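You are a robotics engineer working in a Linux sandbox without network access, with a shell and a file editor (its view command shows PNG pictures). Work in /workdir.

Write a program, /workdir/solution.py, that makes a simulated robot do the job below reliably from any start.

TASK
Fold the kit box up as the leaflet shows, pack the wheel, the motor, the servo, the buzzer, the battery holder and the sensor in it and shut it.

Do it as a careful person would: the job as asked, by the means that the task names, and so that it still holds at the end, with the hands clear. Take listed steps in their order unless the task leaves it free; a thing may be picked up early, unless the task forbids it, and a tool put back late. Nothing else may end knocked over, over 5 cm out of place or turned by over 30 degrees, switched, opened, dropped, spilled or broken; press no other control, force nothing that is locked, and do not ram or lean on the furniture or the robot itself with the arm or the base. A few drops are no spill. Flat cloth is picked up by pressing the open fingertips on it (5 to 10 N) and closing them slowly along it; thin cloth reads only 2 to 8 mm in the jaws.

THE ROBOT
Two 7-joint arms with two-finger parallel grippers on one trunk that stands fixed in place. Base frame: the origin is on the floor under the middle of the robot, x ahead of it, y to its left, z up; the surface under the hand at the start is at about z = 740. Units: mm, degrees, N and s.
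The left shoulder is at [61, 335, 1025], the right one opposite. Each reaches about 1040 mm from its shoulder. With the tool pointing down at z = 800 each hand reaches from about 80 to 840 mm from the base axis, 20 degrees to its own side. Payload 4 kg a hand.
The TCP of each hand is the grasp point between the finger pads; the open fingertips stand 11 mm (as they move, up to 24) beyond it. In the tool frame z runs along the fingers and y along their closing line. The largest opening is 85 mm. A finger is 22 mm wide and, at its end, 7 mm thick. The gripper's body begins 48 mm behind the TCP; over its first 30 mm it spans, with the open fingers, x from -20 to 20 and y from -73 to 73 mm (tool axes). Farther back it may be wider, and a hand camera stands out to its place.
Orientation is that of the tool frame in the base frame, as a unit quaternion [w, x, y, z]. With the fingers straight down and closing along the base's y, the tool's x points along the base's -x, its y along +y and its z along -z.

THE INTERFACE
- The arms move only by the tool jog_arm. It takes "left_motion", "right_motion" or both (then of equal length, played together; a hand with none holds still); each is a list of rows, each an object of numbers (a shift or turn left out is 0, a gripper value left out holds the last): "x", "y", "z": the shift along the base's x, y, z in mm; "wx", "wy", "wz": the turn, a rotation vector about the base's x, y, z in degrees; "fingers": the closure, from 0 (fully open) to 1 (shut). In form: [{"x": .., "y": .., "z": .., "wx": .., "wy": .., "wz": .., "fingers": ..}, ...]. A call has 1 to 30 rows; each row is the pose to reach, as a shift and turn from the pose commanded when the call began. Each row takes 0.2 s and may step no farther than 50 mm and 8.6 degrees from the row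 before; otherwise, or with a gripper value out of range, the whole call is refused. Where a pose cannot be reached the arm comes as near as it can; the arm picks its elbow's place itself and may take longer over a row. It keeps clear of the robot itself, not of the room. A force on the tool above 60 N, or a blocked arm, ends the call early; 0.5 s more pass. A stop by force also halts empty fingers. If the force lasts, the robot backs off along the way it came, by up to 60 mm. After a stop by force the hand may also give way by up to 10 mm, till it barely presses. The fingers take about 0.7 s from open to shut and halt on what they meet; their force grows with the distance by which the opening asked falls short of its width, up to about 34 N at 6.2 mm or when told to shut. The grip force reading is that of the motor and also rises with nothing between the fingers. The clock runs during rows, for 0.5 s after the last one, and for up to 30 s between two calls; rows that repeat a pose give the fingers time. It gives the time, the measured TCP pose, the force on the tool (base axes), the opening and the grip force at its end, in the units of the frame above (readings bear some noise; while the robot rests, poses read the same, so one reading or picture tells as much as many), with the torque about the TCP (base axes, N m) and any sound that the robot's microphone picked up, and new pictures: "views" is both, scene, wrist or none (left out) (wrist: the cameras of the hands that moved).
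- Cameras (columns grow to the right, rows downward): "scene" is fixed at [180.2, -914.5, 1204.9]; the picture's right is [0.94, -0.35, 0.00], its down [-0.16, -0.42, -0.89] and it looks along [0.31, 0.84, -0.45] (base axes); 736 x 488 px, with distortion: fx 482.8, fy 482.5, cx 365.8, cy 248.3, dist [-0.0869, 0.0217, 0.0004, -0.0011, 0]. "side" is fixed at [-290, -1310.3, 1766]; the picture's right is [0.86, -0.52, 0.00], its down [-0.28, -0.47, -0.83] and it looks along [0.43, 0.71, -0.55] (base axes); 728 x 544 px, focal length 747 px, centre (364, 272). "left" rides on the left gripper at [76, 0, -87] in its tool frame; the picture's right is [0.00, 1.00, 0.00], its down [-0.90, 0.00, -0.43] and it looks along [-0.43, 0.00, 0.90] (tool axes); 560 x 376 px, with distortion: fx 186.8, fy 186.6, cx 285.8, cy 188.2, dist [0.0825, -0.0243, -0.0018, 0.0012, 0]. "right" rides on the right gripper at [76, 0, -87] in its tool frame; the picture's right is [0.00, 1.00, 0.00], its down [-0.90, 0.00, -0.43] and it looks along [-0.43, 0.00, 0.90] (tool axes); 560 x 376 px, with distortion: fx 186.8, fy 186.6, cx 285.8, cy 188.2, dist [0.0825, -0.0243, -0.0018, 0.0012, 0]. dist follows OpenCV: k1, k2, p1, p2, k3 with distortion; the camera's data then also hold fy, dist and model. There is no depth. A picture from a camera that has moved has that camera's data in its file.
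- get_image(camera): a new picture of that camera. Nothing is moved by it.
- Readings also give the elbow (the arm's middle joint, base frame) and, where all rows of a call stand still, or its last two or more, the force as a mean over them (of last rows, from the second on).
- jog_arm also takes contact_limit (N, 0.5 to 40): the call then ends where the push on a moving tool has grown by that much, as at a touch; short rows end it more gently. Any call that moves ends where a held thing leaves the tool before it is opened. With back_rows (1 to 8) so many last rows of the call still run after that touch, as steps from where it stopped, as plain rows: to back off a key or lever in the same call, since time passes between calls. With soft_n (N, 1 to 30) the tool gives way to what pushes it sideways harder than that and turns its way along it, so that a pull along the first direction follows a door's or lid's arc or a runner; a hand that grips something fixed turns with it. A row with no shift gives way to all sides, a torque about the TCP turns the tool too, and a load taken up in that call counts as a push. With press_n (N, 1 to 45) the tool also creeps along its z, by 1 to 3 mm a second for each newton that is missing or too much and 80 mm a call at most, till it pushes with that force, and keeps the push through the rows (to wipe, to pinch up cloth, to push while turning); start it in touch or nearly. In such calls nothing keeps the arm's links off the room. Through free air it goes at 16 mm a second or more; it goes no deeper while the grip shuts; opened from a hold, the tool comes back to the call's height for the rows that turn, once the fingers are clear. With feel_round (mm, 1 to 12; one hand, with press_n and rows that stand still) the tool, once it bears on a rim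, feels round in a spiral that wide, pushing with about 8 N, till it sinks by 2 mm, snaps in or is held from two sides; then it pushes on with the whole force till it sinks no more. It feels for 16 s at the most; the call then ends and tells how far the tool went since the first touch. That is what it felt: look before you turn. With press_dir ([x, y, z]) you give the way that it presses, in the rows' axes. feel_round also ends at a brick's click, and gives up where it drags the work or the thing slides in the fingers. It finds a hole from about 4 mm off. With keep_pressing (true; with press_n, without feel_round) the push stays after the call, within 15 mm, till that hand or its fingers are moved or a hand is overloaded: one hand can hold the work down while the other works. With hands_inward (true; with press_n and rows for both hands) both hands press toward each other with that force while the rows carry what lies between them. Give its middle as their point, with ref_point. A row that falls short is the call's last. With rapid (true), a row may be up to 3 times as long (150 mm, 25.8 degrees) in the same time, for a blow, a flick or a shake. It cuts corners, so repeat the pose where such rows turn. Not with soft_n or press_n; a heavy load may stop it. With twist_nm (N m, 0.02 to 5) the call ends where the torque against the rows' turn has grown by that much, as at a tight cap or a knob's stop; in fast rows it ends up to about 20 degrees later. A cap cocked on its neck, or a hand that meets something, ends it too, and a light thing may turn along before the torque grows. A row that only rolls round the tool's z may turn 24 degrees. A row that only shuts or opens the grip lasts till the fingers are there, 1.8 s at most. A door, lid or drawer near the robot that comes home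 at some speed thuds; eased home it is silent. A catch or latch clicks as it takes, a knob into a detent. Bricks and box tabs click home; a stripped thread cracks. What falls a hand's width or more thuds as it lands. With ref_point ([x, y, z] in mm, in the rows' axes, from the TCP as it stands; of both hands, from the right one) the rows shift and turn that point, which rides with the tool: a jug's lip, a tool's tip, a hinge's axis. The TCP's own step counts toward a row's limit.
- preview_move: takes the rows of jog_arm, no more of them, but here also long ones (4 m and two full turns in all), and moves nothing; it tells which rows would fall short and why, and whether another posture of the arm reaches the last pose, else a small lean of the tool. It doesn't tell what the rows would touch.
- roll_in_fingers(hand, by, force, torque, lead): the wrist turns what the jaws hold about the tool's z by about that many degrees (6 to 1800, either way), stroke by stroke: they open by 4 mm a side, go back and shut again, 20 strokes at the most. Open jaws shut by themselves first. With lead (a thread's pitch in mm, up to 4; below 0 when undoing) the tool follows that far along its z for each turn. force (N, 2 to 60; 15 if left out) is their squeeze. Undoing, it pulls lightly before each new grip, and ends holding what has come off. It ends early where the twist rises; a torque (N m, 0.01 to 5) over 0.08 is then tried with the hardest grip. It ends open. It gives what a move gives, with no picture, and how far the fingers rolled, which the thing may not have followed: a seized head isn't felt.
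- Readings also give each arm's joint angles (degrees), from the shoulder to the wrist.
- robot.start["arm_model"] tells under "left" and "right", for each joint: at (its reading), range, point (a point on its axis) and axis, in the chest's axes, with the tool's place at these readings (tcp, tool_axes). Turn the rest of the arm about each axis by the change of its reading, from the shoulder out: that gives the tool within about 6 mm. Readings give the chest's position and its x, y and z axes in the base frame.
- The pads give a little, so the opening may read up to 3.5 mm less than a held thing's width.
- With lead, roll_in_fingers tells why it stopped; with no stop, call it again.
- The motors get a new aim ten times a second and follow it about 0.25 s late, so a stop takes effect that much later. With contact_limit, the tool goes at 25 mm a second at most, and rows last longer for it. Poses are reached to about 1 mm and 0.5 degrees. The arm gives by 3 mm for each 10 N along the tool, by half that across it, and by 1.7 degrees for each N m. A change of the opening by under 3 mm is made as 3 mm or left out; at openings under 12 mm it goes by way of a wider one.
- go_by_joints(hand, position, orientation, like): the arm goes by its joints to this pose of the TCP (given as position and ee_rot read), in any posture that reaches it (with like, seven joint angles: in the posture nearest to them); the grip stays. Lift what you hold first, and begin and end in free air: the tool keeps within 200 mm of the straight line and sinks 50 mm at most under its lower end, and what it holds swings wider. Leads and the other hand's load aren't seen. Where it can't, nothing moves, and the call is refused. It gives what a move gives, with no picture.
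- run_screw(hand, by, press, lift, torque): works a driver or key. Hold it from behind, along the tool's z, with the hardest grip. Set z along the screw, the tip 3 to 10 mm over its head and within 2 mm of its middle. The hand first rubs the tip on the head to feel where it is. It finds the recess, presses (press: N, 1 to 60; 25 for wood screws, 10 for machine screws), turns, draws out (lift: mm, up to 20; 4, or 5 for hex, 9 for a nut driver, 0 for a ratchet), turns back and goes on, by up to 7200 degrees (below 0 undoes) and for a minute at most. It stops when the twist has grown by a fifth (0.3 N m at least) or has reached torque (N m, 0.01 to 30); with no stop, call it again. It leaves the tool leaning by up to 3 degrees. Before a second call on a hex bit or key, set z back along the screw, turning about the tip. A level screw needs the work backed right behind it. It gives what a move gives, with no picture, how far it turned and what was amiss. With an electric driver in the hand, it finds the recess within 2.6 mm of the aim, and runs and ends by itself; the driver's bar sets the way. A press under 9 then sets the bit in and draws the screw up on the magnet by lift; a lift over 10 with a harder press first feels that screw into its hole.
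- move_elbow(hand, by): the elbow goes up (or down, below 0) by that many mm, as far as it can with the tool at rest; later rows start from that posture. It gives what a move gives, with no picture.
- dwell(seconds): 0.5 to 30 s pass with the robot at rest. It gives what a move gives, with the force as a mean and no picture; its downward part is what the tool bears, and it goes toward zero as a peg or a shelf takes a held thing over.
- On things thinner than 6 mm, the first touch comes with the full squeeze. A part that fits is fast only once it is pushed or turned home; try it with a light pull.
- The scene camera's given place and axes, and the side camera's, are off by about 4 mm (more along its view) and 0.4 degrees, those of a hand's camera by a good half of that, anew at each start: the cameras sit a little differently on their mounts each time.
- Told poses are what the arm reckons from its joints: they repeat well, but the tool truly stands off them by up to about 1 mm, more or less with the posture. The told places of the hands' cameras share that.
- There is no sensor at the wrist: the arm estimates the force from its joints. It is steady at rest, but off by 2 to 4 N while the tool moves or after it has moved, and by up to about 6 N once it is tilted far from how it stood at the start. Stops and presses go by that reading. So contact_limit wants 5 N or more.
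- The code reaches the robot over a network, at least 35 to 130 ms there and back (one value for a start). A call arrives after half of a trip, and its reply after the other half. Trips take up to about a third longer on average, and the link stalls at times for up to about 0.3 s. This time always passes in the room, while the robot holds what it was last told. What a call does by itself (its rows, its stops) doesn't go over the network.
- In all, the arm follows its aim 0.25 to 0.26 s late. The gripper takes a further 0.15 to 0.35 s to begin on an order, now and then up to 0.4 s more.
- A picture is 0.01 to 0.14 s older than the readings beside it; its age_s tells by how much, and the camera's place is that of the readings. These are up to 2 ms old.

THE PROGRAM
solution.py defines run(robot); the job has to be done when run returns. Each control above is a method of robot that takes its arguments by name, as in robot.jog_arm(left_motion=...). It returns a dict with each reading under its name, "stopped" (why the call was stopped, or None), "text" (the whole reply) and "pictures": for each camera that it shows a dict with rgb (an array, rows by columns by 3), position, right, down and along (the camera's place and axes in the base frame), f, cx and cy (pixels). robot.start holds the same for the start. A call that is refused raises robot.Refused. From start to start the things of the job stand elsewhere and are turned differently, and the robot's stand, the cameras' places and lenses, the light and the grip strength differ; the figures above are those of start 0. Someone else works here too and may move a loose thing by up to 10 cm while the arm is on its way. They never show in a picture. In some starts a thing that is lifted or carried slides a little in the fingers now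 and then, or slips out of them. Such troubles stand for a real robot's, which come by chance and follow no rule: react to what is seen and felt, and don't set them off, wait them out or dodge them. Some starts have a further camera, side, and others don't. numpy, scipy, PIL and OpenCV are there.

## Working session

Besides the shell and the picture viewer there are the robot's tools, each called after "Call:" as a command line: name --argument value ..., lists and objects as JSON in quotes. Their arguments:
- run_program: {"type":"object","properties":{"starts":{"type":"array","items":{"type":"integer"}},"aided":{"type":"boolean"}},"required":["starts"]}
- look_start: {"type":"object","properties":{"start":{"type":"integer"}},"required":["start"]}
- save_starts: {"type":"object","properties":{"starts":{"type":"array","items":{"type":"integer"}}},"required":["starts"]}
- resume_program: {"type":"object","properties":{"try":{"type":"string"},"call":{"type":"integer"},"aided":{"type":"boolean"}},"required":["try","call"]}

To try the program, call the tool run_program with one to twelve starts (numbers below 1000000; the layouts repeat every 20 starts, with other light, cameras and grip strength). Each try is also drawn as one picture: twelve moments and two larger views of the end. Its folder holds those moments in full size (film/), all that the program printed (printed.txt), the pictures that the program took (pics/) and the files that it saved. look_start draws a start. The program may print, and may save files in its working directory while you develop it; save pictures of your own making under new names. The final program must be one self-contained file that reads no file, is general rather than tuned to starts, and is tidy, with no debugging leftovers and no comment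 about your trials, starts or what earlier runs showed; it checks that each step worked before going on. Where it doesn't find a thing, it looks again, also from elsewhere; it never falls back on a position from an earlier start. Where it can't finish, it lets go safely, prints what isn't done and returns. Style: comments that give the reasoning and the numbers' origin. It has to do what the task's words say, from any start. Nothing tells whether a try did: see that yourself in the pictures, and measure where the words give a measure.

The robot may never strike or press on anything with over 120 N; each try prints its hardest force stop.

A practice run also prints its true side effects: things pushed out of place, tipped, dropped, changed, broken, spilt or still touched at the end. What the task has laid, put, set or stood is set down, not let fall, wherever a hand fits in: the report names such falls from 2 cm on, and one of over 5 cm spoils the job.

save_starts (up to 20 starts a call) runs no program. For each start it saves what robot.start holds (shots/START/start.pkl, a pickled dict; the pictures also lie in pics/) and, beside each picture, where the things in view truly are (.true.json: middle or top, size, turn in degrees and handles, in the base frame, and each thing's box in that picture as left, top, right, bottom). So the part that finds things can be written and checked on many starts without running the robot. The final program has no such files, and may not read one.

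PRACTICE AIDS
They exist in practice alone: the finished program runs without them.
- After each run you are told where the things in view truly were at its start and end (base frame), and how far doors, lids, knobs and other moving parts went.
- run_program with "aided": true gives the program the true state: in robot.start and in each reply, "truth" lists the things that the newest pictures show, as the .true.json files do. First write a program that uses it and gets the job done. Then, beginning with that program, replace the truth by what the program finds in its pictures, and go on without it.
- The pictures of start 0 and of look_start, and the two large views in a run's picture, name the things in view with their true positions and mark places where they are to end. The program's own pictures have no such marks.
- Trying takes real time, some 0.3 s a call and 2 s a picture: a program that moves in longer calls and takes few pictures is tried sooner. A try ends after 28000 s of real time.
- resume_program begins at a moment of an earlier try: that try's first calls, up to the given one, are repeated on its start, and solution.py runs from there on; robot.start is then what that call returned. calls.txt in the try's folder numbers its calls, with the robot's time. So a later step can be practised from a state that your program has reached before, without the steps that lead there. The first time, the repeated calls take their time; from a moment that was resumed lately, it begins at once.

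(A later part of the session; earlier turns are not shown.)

Call:
run_program --starts '[561,563,566,568,570,572,575,579]' --aided true

```text
start 561: the program ran to its end; ended at 1661 s after 628 calls; force stops 0; side effects: none; picture: runs/111_start561/film.png
truly, at the start (base frame, mm): kit box middle [423.0, -122.0, 741.0], turned 162.0 degrees; wheel middle [346.0, 313.0, 758.0], turned 53.0 degrees; kit box inside top [422.0, -124.0, 743.0], turned 162.0 degrees; motor middle [420.0, 260.0, 760.0], turned 145.0 degrees; servo middle [468.0, 323.0, 759.0], turned 140.0 degrees; buzzer middle [396.0, 381.0, 758.0], turned 138.0 degrees; battery holder middle [497.0, 202.0, 758.0], turned 141.0 degrees; sensor middle [545.0, 267.0, 758.0], turned 146.0 degrees; goods board middle [451.0, 287.0, 744.0], turned 53.0 degrees; kit box right front ear middle [341.0, 27.0, 741.0], turned to -0.0 degrees (shut 90.0, open 0.0); kit box front wall middle [459.0, -9.0, 741.0], turned to -0.0 degrees (shut 90.0, open 0.0); kit box wall top middle [468.0, 19.0, 741.0], turned to -0.0 degrees (shut 90.0, open 0.0); kit box right side middle [305.0, -85.0, 741.0], turned to 0.0 degrees (shut 90.0, open 0.0); kit box inner wall middle [476.0, 47.0, 741.0], turned to -0.0 degrees (shut 90.0, open 0.0); kit box left front ear middle [576.0, -47.0, 741.0], turned to -0.0 degrees (shut 90.0, open 0.0); kit box right back ear middle [270.0, -197.0, 741.0], turned to 0.0 degrees (shut 90.0, open 0.0)
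truly, at the end (base frame, mm): kit box middle [459.0, -197.0, 741.0], turned 180.0 degrees; wheel middle [406.0, -221.0, 752.0], turned -3.0 degrees; kit box inside top [459.0, -198.0, 743.0], turned 180.0 degrees; motor middle [462.0, -182.0, 764.0], turned -91.0 degrees; servo middle [513.0, -220.0, 753.0], turned -90.0 degrees; buzzer middle [416.0, -151.0, 752.0], turned 88.0 degrees; battery holder middle [458.0, -235.0, 752.0], turned 89.0 degrees; sensor middle [506.0, -154.0, 752.0], turned -90.0 degrees; kit box right lid wing middle [367.0, -200.0, 773.0], turned to 90.8 degrees (shut 90.0, open 0.0); kit box right side middle [362.0, -196.0, 768.0], turned to 89.7 degrees (shut 90.0, open 0.0); kit box lid middle [459.0, -204.0, 794.0], turned to 92.9 degrees (shut 90.0, open 0.0); kit box right back ear middle [391.0, -285.0, 768.0], turned to 89.5 degrees (shut 90.0, open 0.0); kit box right front ear middle [392.0, -108.0, 768.0], turned to 89.6 degrees (shut 90.0, open 0.0); kit box wall top middle [459.0, -108.0, 794.0], turned to 94.0 degrees (shut 90.0, open 0.0); kit box back wall middle [459.0, -289.0, 768.0], turned to 87.7 degrees (shut 90.0, open 0.0); kit box lid flap middle [459.0, -116.0, 771.0], turned to 86.8 degrees (shut 90.0, open 0.0)
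truly, parts that move: kit box right front ear turns from 90 (shut) to 0 (open) degrees: -0 at the start, -32.6 to 155.4 on the way, 89.6 at the end; kit box front wall turns from 90 (shut) to 0 (open) degrees: -0 at the start, -0 to 90.5 on the way, 89.5 at the end; kit box wall top turns from 90 (shut) to 0 (open) degrees: -0 at the start, -0 to 98.5 on the way, 94 at the end; kit box right side turns from 90 (shut) to 0 (open) degrees: 0 at the start, 0 to 148 on the way, 89.7 at the end; kit box inner wall turns from 90 (shut) to 0 (open) degrees: -0 at the start, -0.5 to 108.9 on the way, 85.2 at the end; kit box left front ear turns from 90 (shut) to 0 (open) degrees: -0 at the start, -56.9 to 156.5 on the way, 89.6 at the end; kit box right back ear turns from 90 (shut) to 0 (open) degrees: 0 at the start, -32.5 to 156.2 on the way, 89.5 at the end; kit box back wall turns from 90 (shut) to 0 (open) degrees: -0 at the start, -0 to 90.5 on the way, 87.7 at the end

start 563: the program ran to its end; ended at 1411 s after 568 calls; force stops 0; side effects: kit wheel was dropped, not set down; wheel was let fall 6 cm into its place; picture: runs/111_start563/film.png
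truly, at the start (base frame, mm): kit box middle [512.0, -100.0, 741.0], turned -167.0 degrees; wheel middle [406.0, 249.0, 758.0], turned 89.0 degrees; kit box inside top [512.0, -102.0, 743.0], turned -167.0 degrees; motor middle [497.0, 249.0, 760.0], turned -179.0 degrees; servo middle [499.0, 328.0, 759.0], turned 176.0 degrees; buzzer middle [407.0, 333.0, 758.0], turned 174.0 degrees; battery holder middle [594.0, 248.0, 758.0], turned 177.0 degrees; sensor middle [595.0, 328.0, 758.0], turned -178.0 degrees; kit box left side middle [632.0, -73.0, 741.0], turned to 0.0 degrees (shut 90.0, open 0.0); kit box front wall middle [486.0, 15.0, 741.0], turned to -0.0 degrees (shut 90.0, open 0.0); kit box back wall middle [538.0, -215.0, 741.0], turned to -0.0 degrees (shut 90.0, open 0.0); kit box wall top middle [479.0, 45.0, 741.0], turned to -0.0 degrees (shut 90.0, open 0.0); kit box left front ear middle [606.0, 42.0, 741.0], turned to -0.0 degrees (shut 90.0, open 0.0); kit box right side middle [392.0, -127.0, 741.0], turned to 0.0 degrees (shut 90.0, open 0.0); kit box left back ear middle [658.0, -188.0, 741.0], turned to 0.0 degrees (shut 90.0, open 0.0); kit box inner wall middle [473.0, 73.0, 741.0], turned to -0.0 degrees (shut 90.0, open 0.0)
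truly, at the end (base frame, mm): kit box middle [462.0, -196.0, 741.0], turned 179.0 degrees; kit box inside top [462.0, -198.0, 743.0], turned 179.0 degrees; motor middle [465.0, -179.0, 760.0], turned -90.0 degrees; servo middle [515.0, -224.0, 753.0], turned 179.0 degrees; battery holder middle [462.0, -236.0, 752.0], turned 89.0 degrees; sensor middle [511.0, -154.0, 752.0], turned 89.0 degrees; kit box right lid wing middle [370.0, -199.0, 773.0], turned to 90.9 degrees (shut 90.0, open 0.0); kit box right side middle [365.0, -195.0, 768.0], turned to 89.5 degrees (shut 90.0, open 0.0); kit box lid middle [462.0, -203.0, 794.0], turned to 93.0 degrees (shut 90.0, open 0.0); kit box right back ear middle [393.0, -284.0, 768.0], turned to 89.5 degrees (shut 90.0, open 0.0); kit box right front ear middle [396.0, -107.0, 768.0], turned to 89.6 degrees (shut 90.0, open 0.0); kit box back wall middle [460.0, -289.0, 768.0], turned to 87.7 degrees (shut 90.0, open 0.0); kit box wall top middle [463.0, -108.0, 794.0], turned to 92.4 degrees (shut 90.0, open 0.0); kit box lid flap middle [463.0, -116.0, 770.0], turned to 86.8 degrees (shut 90.0, open 0.0); kit box inner wall middle [463.0, -112.0, 768.0], turned to 86.9 degrees (shut 90.0, open 0.0); kit box front wall middle [463.0, -104.0, 768.0], turned to 89.5 degrees (shut 90.0, open 0.0)
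truly, parts that move: kit box left side turns from 90 (shut) to 0 (open) degrees: 0 at the start, 0 to 151.5 on the way, 89.5 at the end; kit box front wall turns from 90 (shut) to 0 (open) degrees: -0 at the start, -0 to 90.6 on the way, 89.5 at the end; kit box back wall turns from 90 (shut) to 0 (open) degrees: -0 at the start, -0 to 90.5 on the way, 87.7 at the end; kit box wall top turns from 90 (shut) to 0 (open) degrees: -0 at the start, -0 to 98.3 on the way, 92.4 at the end; kit box left front ear turns from 90 (shut) to 0 (open) degrees: -0 at the start, -46.2 to 156.2 on the way, 89.6 at the end; kit box right side turns from 90 (shut) to 0 (open) degrees: 0 at the start, 0 to 148.9 on the way, 89.5 at the end; kit box left back ear turns from 90 (shut) to 0 (open) degrees: 0 at the start, -46.1 to 155.8 on the way, 89.5 at the end; kit box inner wall turns from 90 (shut) to 0 (open) degrees: -0 at the start, -0.5 to 109.1 on the way, 86.9 at the end

start 566: the program ran to its end; ended at 1730 s after 634 calls; force stops 0; side effects: none; picture: runs/111_start566/film.png
truly, at the start (base frame, mm): kit box middle [454.0, -112.0, 741.0], turned -158.0 degrees; wheel middle [541.0, 137.0, 758.0], turned 157.0 degrees; kit box inside top [454.0, -113.0, 743.0], turned -158.0 degrees; motor middle [575.0, 222.0, 760.0], turned -111.0 degrees; servo middle [503.0, 254.0, 759.0], turned -116.0 degrees; buzzer middle [464.0, 171.0, 758.0], turned -118.0 degrees; battery holder middle [614.0, 311.0, 758.0], turned -115.0 degrees; sensor middle [540.0, 342.0, 758.0], turned -110.0 degrees; kit box front wall middle [410.0, -2.0, 741.0], turned to -0.0 degrees (shut 90.0, open 0.0); kit box wall top middle [398.0, 26.0, 741.0], turned to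 -0.0 degrees (shut 90.0, open 0.0); kit box inner wall middle [387.0, 53.0, 741.0], turned to -0.0 degrees (shut 90.0, open 0.0); kit box right front ear middle [296.0, -48.0, 741.0], turned to -0.0 degrees (shut 90.0, open 0.0); kit box right side middle [339.0, -157.0, 741.0], turned to 0.0 degrees (shut 90.0, open 0.0); kit box left front ear middle [524.0, 43.0, 741.0], turned to -0.0 degrees (shut 90.0, open 0.0); kit box left side middle [568.0, -66.0, 741.0], turned to 0.0 degrees (shut 90.0, open 0.0); goods board middle [542.0, 246.0, 744.0], turned 157.0 degrees
truly, at the end (base frame, mm): kit box middle [459.0, -199.0, 741.0], turned -180.0 degrees; wheel middle [405.0, -224.0, 752.0], turned -82.0 degrees; kit box inside top [459.0, -200.0, 743.0], turned -180.0 degrees; motor middle [463.0, -163.0, 753.0], turned 90.0 degrees; servo middle [513.0, -222.0, 753.0], turned -180.0 degrees; buzzer middle [418.0, -153.0, 752.0], turned -140.0 degrees; battery holder middle [458.0, -254.0, 752.0], turned -176.0 degrees; sensor middle [508.0, -155.0, 752.0], turned -90.0 degrees; kit box right lid wing middle [368.0, -203.0, 773.0], turned to 90.6 degrees (shut 90.0, open 0.0); kit box right side middle [363.0, -199.0, 768.0], turned to 89.7 degrees (shut 90.0, open 0.0); kit box lid middle [459.0, -206.0, 794.0], turned to 92.8 degrees (shut 90.0, open 0.0); kit box right back ear middle [392.0, -287.0, 768.0], turned to 89.5 degrees (shut 90.0, open 0.0); kit box right front ear middle [392.0, -110.0, 768.0], turned to 89.6 degrees (shut 90.0, open 0.0); kit box wall top middle [459.0, -110.0, 794.0], turned to 94.0 degrees (shut 90.0, open 0.0); kit box back wall middle [460.0, -291.0, 768.0], turned to 87.6 degrees (shut 90.0, open 0.0); kit box lid flap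 middle [459.0, -118.0, 771.0], turned to 86.9 degrees (shut 90.0, open 0.0)
truly, parts that move: kit box front wall turns from 90 (shut) to 0 (open) degrees: -0 at the start, -0 to 90.6 on the way, 89.5 at the end; kit box wall top turns from 90 (shut) to 0 (open) degrees: -0 at the start, -0 to 98.4 on the way, 94 at the end; kit box inner wall turns from 90 (shut) to 0 (open) degrees: -0 at the start, -0.5 to 108.2 on the way, 85.2 at the end; kit box right front ear turns from 90 (shut) to 0 (open) degrees: -0 at the start, -34.6 to 156.3 on the way, 89.6 at the end; kit box right side turns from 90 (shut) to 0 (open) degrees: 0 at the start, 0 to 148.5 on the way, 89.7 at the end; kit box left front ear turns from 90 (shut) to 0 (open) degrees: -0 at the start, -52.2 to 156.2 on the way, 89.6 at the end; kit box left side turns from 90 (shut) to 0 (open) degrees: 0 at the start, 0 to 153.1 on the way, 89.9 at the end; kit box back wall turns from 90 (shut) to 0 (open) degrees: -0 at the start, -0 to 90.5 on the way, 87.6 at the end

start 568: the program ran to its end; ended at 1235 s after 523 calls; force stops 0; side effects: kit wheel was dropped, not set down; wheel was let fall 8 cm into its place; picture: runs/111_start568/film.png
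truly, at the start (base frame, mm): kit box middle [527.0, -113.0, 741.0], turned -175.0 degrees; wheel middle [414.0, 268.0, 758.0], turned 69.0 degrees; kit box inside top [528.0, -115.0, 743.0], turned -175.0 degrees; motor middle [500.0, 237.0, 760.0], turned 161.0 degrees; servo middle [528.0, 311.0, 759.0], turned 156.0 degrees; buzzer middle [443.0, 346.0, 758.0], turned 154.0 degrees; battery holder middle [590.0, 204.0, 758.0], turned 157.0 degrees; sensor middle [618.0, 278.0, 758.0], turned 162.0 degrees; goods board middle [522.0, 272.0, 744.0], turned 69.0 degrees; kit box right side middle [405.0, -123.0, 741.0], turned to 0.0 degrees (shut 90.0, open 0.0); kit box right front ear middle [395.0, -6.0, 741.0], turned to -0.0 degrees (shut 90.0, open 0.0); kit box front wall middle [518.0, 5.0, 741.0], turned to -0.0 degrees (shut 90.0, open 0.0); kit box wall top middle [515.0, 35.0, 741.0], turned to -0.0 degrees (shut 90.0, open 0.0); kit box inner wall middle [513.0, 64.0, 741.0], turned to -0.0 degrees (shut 90.0, open 0.0); kit box right back ear middle [414.0, -240.0, 741.0], turned to 0.0 degrees (shut 90.0, open 0.0); kit box back wall middle [537.0, -231.0, 741.0], turned to -0.0 degrees (shut 90.0, open 0.0)
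truly, at the end (base frame, mm): kit box middle [461.0, -197.0, 741.0], turned -180.0 degrees; wheel middle [407.0, -222.0, 752.0], turned -36.0 degrees; kit box inside top [461.0, -199.0, 743.0], turned -180.0 degrees; motor middle [465.0, -161.0, 754.0], turned 90.0 degrees; servo middle [516.0, -223.0, 753.0], turned -180.0 degrees; buzzer middle [419.0, -152.0, 752.0], turned 94.0 degrees; battery holder middle [461.0, -238.0, 752.0], turned 90.0 degrees; sensor middle [508.0, -153.0, 752.0], turned 90.0 degrees; kit box right lid wing middle [368.0, -201.0, 773.0], turned to 88.0 degrees (shut 90.0, open 0.0); kit box right side middle [364.0, -197.0, 768.0], turned to 89.7 degrees (shut 90.0, open 0.0); kit box lid middle [461.0, -204.0, 794.0], turned to 92.8 degrees (shut 90.0, open 0.0); kit box right back ear middle [394.0, -285.0, 768.0], turned to 89.5 degrees (shut 90.0, open 0.0); kit box right front ear middle [394.0, -109.0, 768.0], turned to 89.6 degrees (shut 90.0, open 0.0); kit box wall top middle [461.0, -108.0, 794.0], turned to 94.1 degrees (shut 90.0, open 0.0); kit box back wall middle [461.0, -290.0, 768.0], turned to 87.6 degrees (shut 90.0, open 0.0); kit box lid flap middle [461.0, -117.0, 771.0], turned to 87.0 degrees (shut 90.0, open 0.0)
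truly, parts that move: kit box right side turns from 90 (shut) to 0 (open) degrees: 0 at the start, 0 to 147.3 on the way, 89.7 at the end; kit box right front ear turns from 90 (shut) to 0 (open) degrees: -0 at the start, -29.3 to 156.4 on the way, 89.6 at the end; kit box front wall turns from 90 (shut) to 0 (open) degrees: -0 at the start, -0 to 90.5 on the way, 89.5 at the end; kit box wall top turns from 90 (shut) to 0 (open) degrees: -0 at the start, -0.1 to 97.7 on the way, 94.1 at the end; kit box inner wall turns from 90 (shut) to 0 (open) degrees: -0 at the start, -0.7 to 109.3 on the way, 85.1 at the end; kit box right back ear turns from 90 (shut) to 0 (open) degrees: 0 at the start, -29.2 to 156.5 on the way, 89.5 at the end; kit box back wall turns from 90 (shut) to 0 (open) degrees: -0 at the start, -0 to 90.5 on the way, 87.6 at the end; kit box left back ear turns from 90 (shut) to 0 (open) degrees: 0 at the start, -39.3 to 156 on the way, 89.5 at the end

start 570: the program ran to its end; ended at 1317 s after 550 calls; force stops 0; side effects: kit wheel was dropped, not set down; wheel was let fall 6 cm into its place; picture: runs/111_start570/film.png
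truly, at the start (base frame, mm): kit box middle [521.0, -98.0, 741.0], turned 179.0 degrees; wheel middle [602.0, 301.0, 758.0], turned -77.0 degrees; kit box inside top [521.0, -100.0, 743.0], turned 179.0 degrees; motor middle [513.0, 278.0, 760.0], turned 15.0 degrees; servo middle [531.0, 201.0, 759.0], turned 10.0 degrees; buzzer middle [621.0, 219.0, 758.0], turned 8.0 degrees; battery holder middle [419.0, 256.0, 758.0], turned 11.0 degrees; sensor middle [438.0, 178.0, 758.0], turned 16.0 degrees; kit box right side middle [398.0, -95.0, 741.0], turned to 0.0 degrees (shut 90.0, open 0.0); kit box right back ear middle [395.0, -213.0, 741.0], turned to 0.0 degrees (shut 90.0, open 0.0); kit box back wall middle [518.0, -216.0, 741.0], turned to -0.0 degrees (shut 90.0, open 0.0); kit box right front ear middle [401.0, 22.0, 741.0], turned to -0.0 degrees (shut 90.0, open 0.0); goods board middle [514.0, 237.0, 744.0], turned -77.0 degrees; kit box front wall middle [524.0, 20.0, 741.0], turned to -0.0 degrees (shut 90.0, open 0.0); kit box wall top middle [525.0, 50.0, 741.0], turned to -0.0 degrees (shut 90.0, open 0.0); kit box left side middle [644.0, -101.0, 741.0], turned to 0.0 degrees (shut 90.0, open 0.0)
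truly, at the end (base frame, mm): kit box middle [460.0, -197.0, 741.0], turned -180.0 degrees; wheel middle [406.0, -222.0, 752.0], turned 179.0 degrees; kit box inside top [460.0, -199.0, 743.0], turned -180.0 degrees; motor middle [464.0, -158.0, 754.0], turned -90.0 degrees; servo middle [513.0, -222.0, 753.0], turned -180.0 degrees; buzzer middle [418.0, -151.0, 752.0], turned -88.0 degrees; battery holder middle [460.0, -237.0, 752.0], turned -90.0 degrees; sensor middle [507.0, -154.0, 752.0], turned -89.0 degrees; kit box right lid wing middle [369.0, -201.0, 773.0], turned to 91.4 degrees (shut 90.0, open 0.0); kit box right side middle [363.0, -197.0, 768.0], turned to 89.4 degrees (shut 90.0, open 0.0); kit box lid middle [460.0, -204.0, 794.0], turned to 92.8 degrees (shut 90.0, open 0.0); kit box right back ear middle [393.0, -286.0, 768.0], turned to 89.5 degrees (shut 90.0, open 0.0); kit box right front ear middle [392.0, -109.0, 768.0], turned to 89.6 degrees (shut 90.0, open 0.0); kit box wall top middle [460.0, -108.0, 795.0], turned to 90.2 degrees (shut 90.0, open 0.0); kit box back wall middle [461.0, -290.0, 768.0], turned to 87.7 degrees (shut 90.0, open 0.0); kit box lid flap middle [460.0, -117.0, 771.0], turned to 86.9 degrees (shut 90.0, open 0.0)
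truly, parts that move: kit box right side turns from 90 (shut) to 0 (open) degrees: 0 at the start, 0 to 147.3 on the way, 89.4 at the end; kit box right back ear turns from 90 (shut) to 0 (open) degrees: 0 at the start, -29.5 to 156.6 on the way, 89.5 at the end; kit box back wall turns from 90 (shut) to 0 (open) degrees: -0 at the start, -0 to 90.5 on the way, 87.7 at the end; kit box right front ear turns from 90 (shut) to 0 (open) degrees: -0 at the start, -29.6 to 156.3 on the way, 89.6 at the end; kit box front wall turns from 90 (shut) to 0 (open) degrees: -0 at the start, -0 to 90.6 on the way, 89.5 at the end; kit box wall top turns from 90 (shut) to 0 (open) degrees: -0 at the start, -0.5 to 98.3 on the way, 90.2 at the end; kit box left side turns from 90 (shut) to 0 (open) degrees: 0 at the start, 0 to 150.2 on the way, 89.3 at the end; kit box left back ear turns from 90 (shut) to 0 (open) degrees: 0 at the start, -41.2 to 155.8 on the way, 89.5 at the end

start 572: the program ran to its end; ended at 1387 s after 560 calls; force stops 0; side effects: none; picture: runs/111_start572/film.png
truly, at the start (base frame, mm): kit box middle [398.0, -117.0, 741.0], turned 180.0 degrees; wheel middle [494.0, 358.0, 758.0], turned -69.0 degrees; kit box inside top [398.0, -119.0, 743.0], turned 180.0 degrees; motor middle [409.0, 323.0, 760.0], turned 23.0 degrees; servo middle [438.0, 249.0, 759.0], turned 18.0 degrees; buzzer middle [525.0, 280.0, 758.0], turned 16.0 degrees; battery holder middle [320.0, 287.0, 758.0], turned 19.0 degrees; sensor middle [349.0, 213.0, 758.0], turned 24.0 degrees; kit box front wall middle [398.0, 1.0, 741.0], turned to -0.0 degrees (shut 90.0, open 0.0); kit box left front ear middle [521.0, 0.0, 741.0], turned to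 -0.0 degrees (shut 90.0, open 0.0); kit box wall top middle [399.0, 31.0, 741.0], turned to -0.0 degrees (shut 90.0, open 0.0); kit box left side middle [521.0, -118.0, 741.0], turned to 0.0 degrees (shut 90.0, open 0.0); kit box inner wall middle [399.0, 60.0, 741.0], turned to -0.0 degrees (shut 90.0, open 0.0); box leaflet middle [702.0, -98.0, 873.0], turned -80.0 degrees; goods board middle [416.0, 282.0, 744.0], turned -69.0 degrees; kit box right front ear middle [275.0, 0.0, 741.0], turned to -0.0 degrees (shut 90.0, open 0.0)
truly, at the end (base frame, mm): kit box middle [457.0, -194.0, 741.0], turned 179.0 degrees; wheel middle [403.0, -217.0, 752.0], turned -109.0 degrees; kit box inside top [457.0, -196.0, 743.0], turned 179.0 degrees; motor middle [461.0, -156.0, 754.0], turned -90.0 degrees; servo middle [511.0, -222.0, 753.0], turned 179.0 degrees; battery holder middle [458.0, -234.0, 752.0], turned -90.0 degrees; sensor middle [505.0, -151.0, 752.0], turned 89.0 degrees; kit box right lid wing middle [366.0, -197.0, 773.0], turned to 91.8 degrees (shut 90.0, open 0.0); kit box right side middle [361.0, -193.0, 768.0], turned to 89.8 degrees (shut 90.0, open 0.0); kit box lid middle [457.0, -201.0, 794.0], turned to 93.0 degrees (shut 90.0, open 0.0); kit box right back ear middle [389.0, -282.0, 768.0], turned to 89.5 degrees (shut 90.0, open 0.0); kit box right front ear middle [391.0, -105.0, 768.0], turned to 89.6 degrees (shut 90.0, open 0.0); kit box back wall middle [456.0, -287.0, 768.0], turned to 87.7 degrees (shut 90.0, open 0.0); kit box wall top middle [458.0, -106.0, 794.0], turned to 94.5 degrees (shut 90.0, open 0.0); kit box lid flap middle [458.0, -114.0, 770.0], turned to 86.8 degrees (shut 90.0, open 0.0); kit box inner wall middle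 [458.0, -110.0, 768.0], turned to 84.7 degrees (shut 90.0, open 0.0)
truly, parts that move: kit box front wall turns from 90 (shut) to 0 (open) degrees: -0 at the start, -0 to 90.5 on the way, 89.5 at the end; kit box left front ear turns from 90 (shut) to 0 (open) degrees: -0 at the start, -54.6 to 156.9 on the way, 89.6 at the end; kit box wall top turns from 90 (shut) to 0 (open) degrees: -0 at the start, -0 to 98.5 on the way, 94.5 at the end; kit box left side turns from 90 (shut) to 0 (open) degrees: 0 at the start, 0 to 153.8 on the way, 89.8 at the end; kit box inner wall turns from 90 (shut) to 0 (open) degrees: -0 at the start, -0.5 to 108.7 on the way, 84.7 at the end; kit box right front ear turns from 90 (shut) to 0 (open) degrees: -0 at the start, -29.3 to 155.8 on the way, 89.6 at the end; kit box back wall turns from 90 (shut) to 0 (open) degrees: -0 at the start, -0 to 90.5 on the way, 87.7 at the end; kit box right side turns from 90 (shut) to 0 (open) degrees: 0 at the start, 0 to 147.3 on the way, 89.8 at the end

start 575: the program ran to its end; ended at 1482 s after 582 calls; force stops 0; side effects: none; picture: runs/111_start575/film.png
truly, at the start (base frame, mm): kit box middle [412.0, -80.0, 741.0], turned -164.0 degrees; wheel middle [518.0, 267.0, 758.0], turned -90.0 degrees; kit box inside top [413.0, -81.0, 743.0], turned -164.0 degrees; motor middle [426.0, 265.0, 760.0], turned 2.0 degrees; servo middle [427.0, 186.0, 759.0], turned -3.0 degrees; buzzer middle [518.0, 183.0, 758.0], turned -5.0 degrees; battery holder middle [330.0, 264.0, 758.0], turned -2.0 degrees; sensor middle [330.0, 184.0, 758.0], turned 3.0 degrees; kit box left side middle [531.0, -45.0, 741.0], turned to 0.0 degrees (shut 90.0, open 0.0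); kit box front wall middle [379.0, 34.0, 741.0], turned to -0.0 degrees (shut 90.0, open 0.0); kit box left front ear middle [498.0, 67.0, 741.0], turned to -0.0 degrees (shut 90.0, open 0.0); kit box back wall middle [445.0, -193.0, 741.0], turned to -0.0 degrees (shut 90.0, open 0.0); kit box left back ear middle [563.0, -158.0, 741.0], turned to 0.0 degrees (shut 90.0, open 0.0); kit box wall top middle [371.0, 63.0, 741.0], turned to -0.0 degrees (shut 90.0, open 0.0); kit box right side middle [294.0, -114.0, 741.0], turned to 0.0 degrees (shut 90.0, open 0.0); kit box inner wall middle [363.0, 91.0, 741.0], turned to -0.0 degrees (shut 90.0, open 0.0)
truly, at the end (base frame, mm): kit box middle [458.0, -196.0, 741.0], turned -180.0 degrees; wheel middle [405.0, -220.0, 752.0], turned -61.0 degrees; kit box inside top [458.0, -197.0, 743.0], turned -180.0 degrees; motor middle [462.0, -157.0, 754.0], turned -89.0 degrees; servo middle [508.0, -220.0, 763.0], turned 0.0 degrees; buzzer middle [416.0, -149.0, 752.0], turned -93.0 degrees; battery holder middle [459.0, -233.0, 752.0], turned -89.0 degrees; sensor middle [507.0, -151.0, 752.0], turned -90.0 degrees; kit box right lid wing middle [365.0, -200.0, 773.0], turned to 88.0 degrees (shut 90.0, open 0.0); kit box right side middle [362.0, -196.0, 768.0], turned to 89.7 degrees (shut 90.0, open 0.0); kit box lid middle [458.0, -203.0, 794.0], turned to 92.7 degrees (shut 90.0, open 0.0); kit box right back ear middle [391.0, -284.0, 768.0], turned to 89.5 degrees (shut 90.0, open 0.0); kit box right front ear middle [391.0, -107.0, 768.0], turned to 89.6 degrees (shut 90.0, open 0.0); kit box wall top middle [458.0, -107.0, 794.0], turned to 94.0 degrees (shut 90.0, open 0.0); kit box back wall middle [458.0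, -288.0, 768.0], turned to 87.6 degrees (shut 90.0, open 0.0); kit box lid flap middle [458.0, -115.0, 771.0], turned to 87.0 degrees (shut 90.0, open 0.0)
truly, parts that move: kit box left side turns from 90 (shut) to 0 (open) degrees: 0 at the start, 0 to 153.8 on the way, 89.8 at the end; kit box front wall turns from 90 (shut) to 0 (open) degrees: -0 at the start, -0 to 90.5 on the way, 89.5 at the end; kit box left front ear turns from 90 (shut) to 0 (open) degrees: -0 at the start, -54.6 to 156.5 on the way, 89.6 at the end; kit box back wall turns from 90 (shut) to 0 (open) degrees: -0 at the start, -0 to 90.5 on the way, 87.6 at the end; kit box left back ear turns from 90 (shut) to 0 (open) degrees: 0 at the start, -54.6 to 156.5 on the way, 89.5 at the end; kit box wall top turns from 90 (shut) to 0 (open) degrees: -0 at the start, -0 to 97.9 on the way, 94 at the end; kit box right side turns from 90 (shut) to 0 (open) degrees: 0 at the start, 0 to 148.8 on the way, 89.7 at the end; kit box inner wall turns from 90 (shut) to 0 (open) degrees: -0 at the start, -0 to 108.6 on the way, 85.2 at the end

start 579: the program ran to its end; ended at 1341 s after 564 calls; force stops 0; side effects: none; picture: runs/111_start579/film.png
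truly, at the start (base frame, mm): kit box middle [419.0, -126.0, 741.0], turned -168.0 degrees; wheel middle [415.0, 381.0, 758.0], turned -16.0 degrees; kit box inside top [419.0, -128.0, 743.0], turned -168.0 degrees; motor middle [393.0, 292.0, 760.0], turned 76.0 degrees; servo middle [469.0, 270.0, 759.0], turned 71.0 degrees; buzzer middle [496.0, 358.0, 758.0], turned 69.0 degrees; battery holder middle [367.0, 199.0, 758.0], turned 72.0 degrees; sensor middle [444.0, 177.0, 758.0], turned 77.0 degrees; goods board middle [429.0, 273.0, 744.0], turned -16.0 degrees; kit box wall top middle [389.0, 19.0, 741.0], turned to -0.0 degrees (shut 90.0, open 0.0); kit box front wall middle [395.0, -10.0, 741.0], turned to -0.0 degrees (shut 90.0, open 0.0); kit box inner wall middle [383.0, 48.0, 741.0], turned to -0.0 degrees (shut 90.0, open 0.0); kit box right front ear middle [274.0, -36.0, 741.0], turned to -0.0 degrees (shut 90.0, open 0.0); kit box left front ear middle [515.0, 14.0, 741.0], turned to -0.0 degrees (shut 90.0, open 0.0); kit box right side middle [298.0, -151.0, 741.0], turned to 0.0 degrees (shut 90.0, open 0.0); kit box left side middle [539.0, -101.0, 741.0], turned to 0.0 degrees (shut 90.0, open 0.0)
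truly, at the end (base frame, mm): kit box middle [458.0, -197.0, 741.0], turned 180.0 degrees; wheel middle [405.0, -223.0, 752.0], turned 72.0 degrees; kit box inside top [458.0, -199.0, 743.0], turned 180.0 degrees; motor middle [463.0, -159.0, 754.0], turned -91.0 degrees; servo middle [512.0, -225.0, 753.0], turned 0.0 degrees; buzzer middle [417.0, -152.0, 752.0], turned 89.0 degrees; battery holder middle [457.0, -239.0, 752.0], turned 90.0 degrees; sensor middle [506.0, -154.0, 752.0], turned 90.0 degrees; kit box right lid wing middle [366.0, -201.0, 773.0], turned to 89.0 degrees (shut 90.0, open 0.0); kit box right side middle [362.0, -197.0, 768.0], turned to 89.7 degrees (shut 90.0, open 0.0); kit box lid middle [458.0, -204.0, 793.0], turned to 93.0 degrees (shut 90.0, open 0.0); kit box right back ear middle [391.0, -285.0, 768.0], turned to 89.5 degrees (shut 90.0, open 0.0); kit box right front ear middle [391.0, -108.0, 768.0], turned to 89.6 degrees (shut 90.0, open 0.0); kit box wall top middle [459.0, -109.0, 794.0], turned to 93.8 degrees (shut 90.0, open 0.0); kit box back wall middle [458.0, -290.0, 768.0], turned to 87.7 degrees (shut 90.0, open 0.0); kit box lid flap middle [459.0, -117.0, 770.0], turned to 86.8 degrees (shut 90.0, open 0.0)
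truly, parts that move: kit box wall top turns from 90 (shut) to 0 (open) degrees: -0 at the start, -0.1 to 98.3 on the way, 93.8 at the end; kit box front wall turns from 90 (shut) to 0 (open) degrees: -0 at the start, -0 to 90.6 on the way, 89.5 at the end; kit box inner wall turns from 90 (shut) to 0 (open) degrees: -0 at the start, -0.7 to 109 on the way, 85.4 at the end; kit box right front ear turns from 90 (shut) to 0 (open) degrees: -0 at the start, -36.2 to 156.4 on the way, 89.6 at the end; kit box left front ear turns from 90 (shut) to 0 (open) degrees: -0 at the start, -54.5 to 156.4 on the way, 89.6 at the end; kit box right side turns from 90 (shut) to 0 (open) degrees: 0 at the start, 0 to 148.8 on the way, 89.7 at the end; kit box left side turns from 90 (shut) to 0 (open) degrees: 0 at the start, 0 to 153.8 on the way, 90 at the end; kit box back wall turns from 90 (shut) to 0 (open) degrees: -0 at the start, -0 to 90.5 on the way, 87.7 at the end
```

```bash
cd /workdir && for s in 561 563 566 568 570 572 575 579; do echo "== $s"; grep -v '^$' runs/111_start$s/log.txt | sed -n '/pack-bat/,$p' | cut -c1-110 | grep -v '^ *fit\|^ *spot' | head -40; done | head -230
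```

```text
== 561
# pack-bat call 345 t=746 real 584
  see 354 bat r280 0.30 [497.0, 203.0] g9 err[0.4, -0.5],0 z9 tilt0
  see 354 whe r280 0.13 [346.0, 314.0] g9 err[1.0, 1.0],-3 z9 tilt0
  see 354 ser r280 0.29 [468.0, 324.0] g9 err[0.8, -0.3],2 z9 tilt0
  see 354 mot r280 0.28 [420.0, 260.0] g9 err[-0.1, -0.1],1 z9 tilt0
  see 354 buz r280 NONE -0.10 ([396.0, 381.0, 758.0], 0) 
  see 354 sen r280 0.36 [545.0, 267.0] g9 err[-0.0, 0.2],1 z9 tilt0
  see 357 bat r120 0.25 [497.0, 203.0] g9 err[0.3, -0.5],0 z9 tilt0
  gap 361 34.0
  DROP 363 [14.0, 155.0] z 85
  NOTE 364 heard : thud
  gap 366 0.0
  PRINT The battery holder has slipped out of the fingers.
  look 370 458,-197,-0.2 d[-0.3, 0.5, 0.1] err[0.2, 0.0, -0.2] q0.88
  see 370 bat r100 NONE -0.20 ([472.0, -43.0, 749.0], 0) 
    rolled h34 0.50 [547.0, -254.0] g3 
    rolled h18 0.46 [556.0, -206.0] g0 
    rolled h34 0.50 [547.0, -254.0] g3 
  see 373 bat r280 NONE -0.11 ([472.0, -43.0, 749.0], 0) 
    rolled h34 0.37 [368.0, 316.0] g9 
    rolled h18 0.37 [473.0, -32.0] g0 
    rolled h34 0.37 [368.0, 317.0] g9 
  see 373 buz r280 NONE -0.10 ([396.0, 381.0, 758.0], 0) 
  see 376 bat r280 0.32 [472.0, -44.0] g0 err[-0.6, -0.0],0 z0 tilt0
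  see 376 buz r280 NONE -0.15 ([396.0, 381.0, 758.0], 0) 
  see 379 bat r120 0.27 [471.0, -43.0] g0 err[-0.1, 0.7],-2 z0 tilt0
  gap 383 34.0
  STOP 388 stopped in row 22 (left hand): the force on the tool changed by as much as was asked; the commanded
  short 388 6.6 limit 6
  look 394 458,-197,-0.2 d[0.0, 0.0, 0.0] err[0.2, 0.1, -0.2] q0.88 (lid 25)
  see 394 bat r100 0.31 [457.0, -235.0] g3 err[0.1, 1.1],-1 z3 tilt0 in box [-1.0, -38.0]
# pack-whe call 394 t=930 real 899
  see 397 whe r120 0.20 [345.0, 313.0] g9 err[-0.2, 0.6],1 z9 tilt0
  gap 401 49.9
  DROP wall 405 108
  gap 407 0.0
  PRINT The wheel has slipped out of the fingers.
  look 411 458,-197,-0.2 d[0.2, -0.0, -0.0] err[0.4, 0.0, -0.2] q0.91
  see 411 whe r100 NONE -0.32 ([414.0, -43.0, 749.0], 180) 
    rolled h50 0.36 [533.0, -144.0] g3 
== 563
# pack-bat call 328 t=697 real 536
  see 337 bat r280 0.33 [593.0, 248.0] g9 err[1.0, -0.1],1 z9 tilt0
  see 337 whe r280 0.15 [406.0, 250.0] g9 err[0.5, 0.4],-3 z9 tilt0
  see 337 ser r280 0.30 [499.0, 329.0] g9 err[0.2, -0.7],-2 z9 tilt0
  see 337 mot r280 0.29 [498.0, 249.0] g9 err[-0.5, -0.3],0 z9 tilt0
  see 337 buz r280 0.18 [407.0, 333.0] g9 err[0.0, 0.0],-21 z9 tilt0
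  see 337 sen r280 0.43 [595.0, 329.0] g9 err[0.1, -0.6],0 z9 tilt0
  see 340 bat r120 0.37 [593.0, 248.0] g9 err[1.0, 0.6],0 z9 tilt0
  gap 344 34.1
  STOP 346 stopped in row 5 (left hand): the held thing left the tool; the commanded pose is now the measured 
  gap 347 0.0
  PRINT The battery holder has slipped out of the fingers.
  look 351 460,-200,-0.7 d[0.5, 1.4, -0.2] err[0.3, -0.2, 0.3] q0.92 (flap 59)
  see 351 bat r100 NONE -0.28 ([573.0, 177.0, 749.0], 0) 
    rolled h34 0.51 [542.0, -252.0] g3 
    rolled h18 0.36 [549.0, -263.0] g3 
    rolled h34 0.51 [542.0, -252.0] g3 
  see 354 bat r280 0.23 [572.0, 176.0] g0 err[0.4, 0.7],0 z0 tilt0
  see 357 bat r120 0.31 [572.0, 176.0] g0 err[1.1, 0.7],0 z0 tilt0
  short 360 2.8 limit 8
  gap 361 34.1
  STOP 366 stopped in row 22 (left hand): the force on the tool changed by as much as was asked; the commanded
  short 366 10.9 limit 6
  look 372 460,-200,-0.8 d[-0.1, -0.1, -0.0] err[0.3, -0.3, 0.2] q0.95 (flap 59)
  see 372 bat r100 0.29 [459.0, -239.0] g3 err[0.0, 0.9],-1 z3 tilt0 in box [-1.0, -39.0]
# pack-whe call 372 t=838 real 754
  see 375 whe r120 0.22 [406.0, 249.0] g9 err[-0.0, 0.4],-1 z9 tilt0
  gap 379 49.9
  DROP 382 [-49.0, 2.0] z 83
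  gap 385 0.0
  PRINT The wheel has slipped out of the fingers.
  look 389 460,-200,-0.8 d[-0.0, -0.1, 0.0] err[0.2, -0.4, 0.2] q0.96 (flap 59)
  see 389 whe r100 0.24 [409.0, -202.0] g3 err[0.0, -0.4],1 z3 tilt0 in box [-51.0, -3.0]
  see 392 whe r120 0.17 [409.0, -202.0] g3 err[0.1, 0.3],1 z3 tilt0 in box [-51.0, -2.0]
  gap 396 49.9
  STOP 401 stopped in row 22 (left hand): the force on the tool changed by as much as was asked; the commanded
  look 407 461,-200,-0.9 d[0.6, 0.3, -0.1] err[0.9, -0.1, 0.1] q0.92 (flap 59)
  see 407 whe r100 0.21 [406.0, -223.0] g3 err[0.6, 0.8],0 z3 tilt0 in box [-54.0, -24.0]
# pack-ser call 407 t=956 real 853
  see 410 ser r120 0.34 [499.0, 328.0] g9 err[0.2, 0.0],1 z9 tilt0
== 566
# pack-bat call 344 t=720 real 559
  see 353 bat r280 0.30 [613.0, 311.0] g9 err[0.1, -0.9],0 z9 tilt0
  see 353 whe r280 0.19 [540.0, 138.0] g9 err[1.4, -0.4],0 z9 tilt0
  see 353 ser r280 0.30 [502.0, 255.0] g9 err[-0.7, -0.9],0 z9 tilt0
  see 353 mot r280 0.26 [574.0, 222.0] g9 err[0.4, -0.6],-1 z9 tilt0
  see 353 buz r280 0.23 [462.0, 171.0] g9 err[1.1, -1.1],-1 z9 tilt0
  see 353 sen r280 0.41 [539.0, 344.0] g9 err[-1.5, -1.2],-1 z9 tilt0
  see 356 bat r120 0.29 [614.0, 311.0] g9 err[-0.2, -0.3],-1 z9 tilt0
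  gap 360 34.0
  DROP 363 [33.0, 100.0] z 85
  gap 366 0.0
  PRINT The battery holder has slipped out of the fingers.
  look 370 459,-199,-0.2 d[0.2, 1.5, -0.1] err[-0.4, 0.4, -0.2] q0.83 (flap 59)
  see 370 bat r100 NONE -0.22 ([453.0, -82.0, 749.0], 0) 
    rolled h34 0.58 [541.0, -250.0] g3 
    rolled h18 0.43 [547.0, -259.0] g3 
    rolled h34 0.58 [541.0, -250.0] g3 
  see 373 bat r280 NONE -0.14 ([453.0, -82.0, 749.0], 0) 
    rolled h34 0.21 [283.0, 144.0] g0 
    rolled h18 0.38 [255.0, 145.0] g0 
    rolled h34 0.21 [283.0, 144.0] g0 
  see 376 bat r280 0.12 [451.0, -82.0] g0 err[1.8, -0.4],-1 z0 tilt0
    rolled h34 0.53 [542.0, -203.0] g3 
    rolled h18 0.60 [268.0, 41.0] g0 
    rolled h34 0.53 [542.0, -203.0] g3 
  see 379 bat r120 NONE -0.15 ([453.0, -82.0, 749.0], 0) 
    rolled h34 0.58 [449.0, -76.0] g0 
    rolled h18 0.46 [557.0, -125.0] g0 
    rolled h34 0.60 [450.0, -77.0] g0 
  gap 383 63.2
  STOP 388 stopped in row 22 (left hand): the force on the tool changed by as much as was asked; the commanded
  look 394 459,-199,-0.2 d[0.0, -0.0, 0.0] err[-0.4, 0.4, -0.2] q0.85 (lid 26) (flap 59)
  see 394 bat r100 0.30 [457.0, -254.0] g3 err[0.2, 0.1],1 z3 tilt0 in box [-2.0, -56.0]
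# pack-whe call 394 t=920 real 899
  see 397 whe r120 0.22 [540.0, 138.0] g9 err[0.9, -0.6],0 z9 tilt0
  gap 401 50.0
  DROP wall 405 98
  gap 407 0.0
  PRINT The wheel has slipped out of the fingers.
  look 411 458,-199,-0.2 d[-0.6, -0.2, -0.0] err[-1.0, 0.2, -0.2] q0.89 (back 19) (lid 26) (flap 59)
== 568
# pack-bat call 330 t=698 real 547
  see 339 bat r280 0.31 [589.0, 205.0] g9 err[1.6, -0.4],1 z9 tilt0
  see 339 whe r280 0.11 [413.0, 269.0] g9 err[0.2, 1.6],0 z9 tilt0
  see 339 ser r280 0.29 [527.0, 312.0] g9 err[1.5, -1.0],0 z9 tilt0
  see 339 mot r280 0.29 [499.0, 238.0] g9 err[1.1, -0.7],1 z9 tilt0
  see 339 buz r280 0.25 [442.0, 347.0] g9 err[1.5, -0.8],1 z9 tilt0
  see 339 sen r280 0.29 [617.0, 279.0] g9 err[1.0, -1.1],1 z9 tilt0
  see 342 bat r120 0.37 [589.0, 204.0] g9 err[1.3, 0.2],1 z9 tilt0
  gap 346 34.0
  STOP 351 stopped in row 22 (left hand): the force on the tool changed by as much as was asked; the commanded
  look 357 459,-198,-0.0 d[0.7, 2.4, -0.1] err[-0.6, 1.1, -0.0] q0.89 (flap 59)
  see 357 bat r100 0.29 [458.0, -239.0] g3 err[0.4, 0.9],-1 z3 tilt0 in box [-1.0, -41.0]
# pack-whe call 357 t=787 real 727
  see 360 whe r120 0.19 [413.0, 269.0] g9 err[0.3, 0.8],0 z9 tilt0
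  gap 364 50.0
  DROP 367 [-48.0, 2.0] z 83
  NOTE 368 heard : thud
  gap 370 0.0
  PRINT The wheel has slipped out of the fingers.
  look 374 459,-198,0.0 d[0.0, -0.3, 0.0] err[-0.6, 0.8, 0.0] q0.89 (lid 26) (flap 59)
  see 374 whe r100 0.20 [409.0, -204.0] g3 err[-0.7, 0.1],-1 z3 tilt0 in box [-50.0, -6.0]
  see 377 whe r120 0.15 [409.0, -204.0] g3 err[-0.7, 0.1],0 z3 tilt0 in box [-50.0, -6.0]
    rolled h50 0.31 [526.0, -264.0] g3 
    rolled h18 0.66 [409.0, -204.0] g3 FOUND
    rolled h50 0.31 [526.0, -264.0] g3 
  gap 381 50.0
  look 392 460,-198,-0.0 d[0.3, 0.0, -0.0] err[-0.3, -0.2, -0.0] q0.92 (flap 59)
  see 392 whe r100 0.18 [406.0, -223.0] g3 err[0.0, -0.2],-1 z3 tilt0 in box [-54.0, -25.0]
# pack-ser call 392 t=890 real 823
  see 395 ser r120 0.34 [526.0, 312.0] g9 err[2.0, -0.8],1 z9 tilt0
  gap 399 42.2
  STOP 404 stopped in row 22 (left hand): the force on the tool changed by as much as was asked; the commanded
  NOTE 407 left hand out of reach, approached as far as the a : row 2 (row 2: joint 4 at its end (1 is at the 
  look 410 460,-198,-0.0 d[0.0, 0.2, 0.0] err[-0.3, 0.0, -0.0] q0.90 (lid 25) (flap 59)
  see 410 ser r100 0.16 [513.0, -224.0] g3 err[1.6, -0.7],-2 z3 tilt0 in box [54.0, -26.0]
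# pack-mot call 410 t=940 real 871
  see 413 mot r120 0.31 [498.0, 238.0] g9 err[1.7, -0.5],1 z9 tilt0
  gap 417 21.8
  STOP 422 stopped in row 22 (left hand): the force on the tool changed by as much as was asked; the commanded
  look 428 460,-198,-0.1 d[0.1, 0.1, -0.0] err[-0.2, 0.1, -0.1] q0.88 (flap 59)
== 570
# pack-bat call 330 t=716 real 545
  STOP 333 stopped in row 3 (left hand): the held thing left the tool; the commanded pose is now the measured 
  see 340 bat r280 0.28 [418.0, 257.0] g9 err[-1.2, 1.1],0 z9 tilt0
  see 340 whe r280 0.21 [600.0, 301.0] g9 err[-0.6, -1.4],0 z9 tilt0
  see 340 ser r280 0.31 [530.0, 201.0] g9 err[-0.9, 0.5],0 z9 tilt0
  see 340 mot r280 0.28 [512.0, 279.0] g9 err[-0.1, 1.5],2 z9 tilt0
  see 340 buz r280 0.21 [620.0, 219.0] g9 err[-0.5, 0.3],1 z9 tilt0
  see 340 sen r280 0.29 [436.0, 178.0] g9 err[-2.2, 0.3],1 z9 tilt0
  see 343 bat r120 0.36 [418.0, 256.0] g9 err[-1.4, 0.4],0 z9 tilt0
  gap 347 34.1
  STOP 352 stopped in row 22 (left hand): the force on the tool changed by as much as was asked; the commanded
  look 358 459,-199,0.3 d[-0.3, 0.5, -0.1] err[-1.4, -0.5, 0.3] q0.92 (top 90) (inner 89) (lid 26) (flap 60)
  see 358 bat r100 0.26 [459.0, -239.0] g3 err[0.5, -1.4],1 z3 tilt0 in box [-0.0, -40.0]
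# pack-whe call 358 t=809 real 683
  see 361 whe r120 0.17 [601.0, 301.0] g9 err[-0.3, -0.9],1 z9 tilt0
  gap 365 49.9
  DROP 368 [-40.0, 2.0] z 83
  NOTE 369 heard : thud
  gap 371 0.0
  PRINT The wheel has slipped out of the fingers.
  look 375 458,-199,0.3 d[-0.2, -0.0, -0.1] err[-1.6, -0.6, 0.3] q0.86 (top 90) (inner 89) (lid 26) (flap 60)
  see 375 whe r100 0.21 [413.0, -202.0] g3 err[0.3, -0.2],0 z3 tilt0 in box [-46.0, -3.0]
  see 378 whe r120 0.15 [413.0, -201.0] g3 err[0.3, -0.9],1 z3 tilt0 in box [-46.0, -2.0]
  gap 382 49.9
  STOP 387 stopped in row 22 (left hand): the force on the tool changed by as much as was asked; the commanded
  look 393 458,-199,0.3 d[-0.2, 0.0, -0.0] err[-1.8, -0.6, 0.3] q0.83 (top 90) (inner 89) (flap 59)
  see 393 whe r100 0.19 [405.0, -224.0] g3 err[0.5, 0.6],1 z3 tilt0 in box [-54.0, -25.0]
# pack-ser call 393 t=905 real 761
  see 396 ser r120 0.29 [531.0, 202.0] g9 err[0.1, 1.0],0 z9 tilt0
  gap 400 42.1
  TUMBLE 404
  PRINT The servo has slipped out of the fingers.
  look 411 458,-198,0.3 d[0.3, 0.3, 0.0] err[-1.5, -0.2, 0.3] q0.90 (top 90) (inner 89) (lid 26) (flap 59)
  see 411 ser r100 NONE -0.29 ([496.0, -37.0, 750.0], 0) 
    rolled h42 0.36 [423.0, -211.0] g3 
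    rolled h20 0.45 [545.0, -264.0] g3 
    rolled h42 0.54 [541.0, -255.0] g3 
  see 414 ser r280 0.20 [485.0, -25.0] g0 err[0.0, -16.3],1 z0 tilt0
  see 417 ser r120 0.33 [495.0, -38.0] g0 err[1.6, -0.2],1 z0 tilt0
  STOP 426 stopped in row 22 (left hand): the force on the tool changed by as much as was asked; the commanded
== 572
# pack-bat call 343 t=745 real 579
  see 352 bat r280 0.22 [319.0, 289.0] g9 err[-0.5, 2.0],-1 z9 tilt0
  see 352 whe r280 0.16 [494.0, 358.0] g9 err[-0.1, -0.2],1 z9 tilt0
  see 352 ser r280 0.27 [437.0, 249.0] g9 err[-0.5, 0.5],0 z9 tilt0
  see 352 mot r280 0.26 [410.0, 324.0] g9 err[1.3, 0.2],3 z9 tilt0
  see 352 buz r280 0.29 [525.0, 280.0] g9 err[-0.1, 0.0],1 z9 tilt0
  see 352 sen r280 0.24 [348.0, 213.0] g9 err[-1.0, 0.8],-1 z9 tilt0
  see 355 bat r120 0.35 [319.0, 288.0] g9 err[-0.6, 1.5],-1 z9 tilt0
  gap 359 34.4
  STOP 364 stopped in row 22 (left hand): the force on the tool changed by as much as was asked; the commanded
  look 370 458,-196,-0.6 d[-0.7, 0.6, -0.3] err[0.5, -0.4, 0.4] q0.89 (flap 60)
  see 370 bat r100 0.28 [458.0, -236.0] g3 err[0.4, 0.0],1 z3 tilt0 in box [1.0, -40.0]
# pack-whe call 370 t=838 real 759
  see 373 whe r120 0.24 [493.0, 358.0] g9 err[-0.3, -0.8],0 z9 tilt0
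  gap 377 50.1
  DROP 378 [14.0, 269.0] z 49
  gap 381 0.0
  PRINT The wheel has slipped out of the fingers.
  look 385 457,-196,-0.6 d[-0.3, 0.2, 0.0] err[0.2, -0.2, 0.4] q0.90 (flap 60)
  see 385 whe r100 NONE -0.32 ([477.0, 67.0, 749.0], 0) 
    rolled h50 0.35 [459.0, -214.0] g3 
    rolled h18 0.12 [515.0, -157.0] g3 
    rolled h50 0.35 [459.0, -214.0] g3 
  see 388 whe r280 0.19 [477.0, 67.0] g0 err[0.2, 0.1],-2 z0 tilt0
```

```bash
cd /workdir && for s in 561 563 566 568 570 572 575 579; do echo "== $s: $(grep -c 'DROP\|TUMBLE' runs/111_start$s/log.txt) drops; $(grep -v 'slipped out' runs/111_start$s/printed.txt | tr '\n' ' ' | cut -c1-400)"; done; ./mk src/[a-z]_*.py; awk 'length>100' solution.py; wc -l solution.py; python -m pyflakes solution.py 2>/dev/null; python -c "import solution"; cp solution.py dev/final_112.py; rm -rf dev/src_112; cp -r src dev/src_112
```

```text
== 561: 5 drops; 
== 563: 3 drops; 
== 566: 4 drops; 
== 568: 1 drops; 
== 570: 3 drops; 
== 572: 3 drops; 
== 575: 3 drops; 
== 579: 3 drops; 
1945 solution.py
```

```bash
cd /workdir && for s in 561 563 566 568 570 572 575 579; do echo "== $s: $(grep 'PRINT' runs/111_start$s/log.txt | grep -v 'slipped out' | sed 's/  PRINT//' | tr '\n' ' ' | cut -c1-400)"; done
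```

```text
== 561:  The grip on the motor has failed.  The motor isn't where it was seen. 
== 563:  The motor isn't where it was seen.  The motor isn't where it was seen. 
== 566:  The buzzer isn't where it was seen. 
== 568: 
== 570:  The motor isn't where it was seen. 
== 572: 
== 575:  The grip on the sensor has failed.  The sensor isn't where it was seen. 
== 579:  The motor isn't where it was seen. 
```

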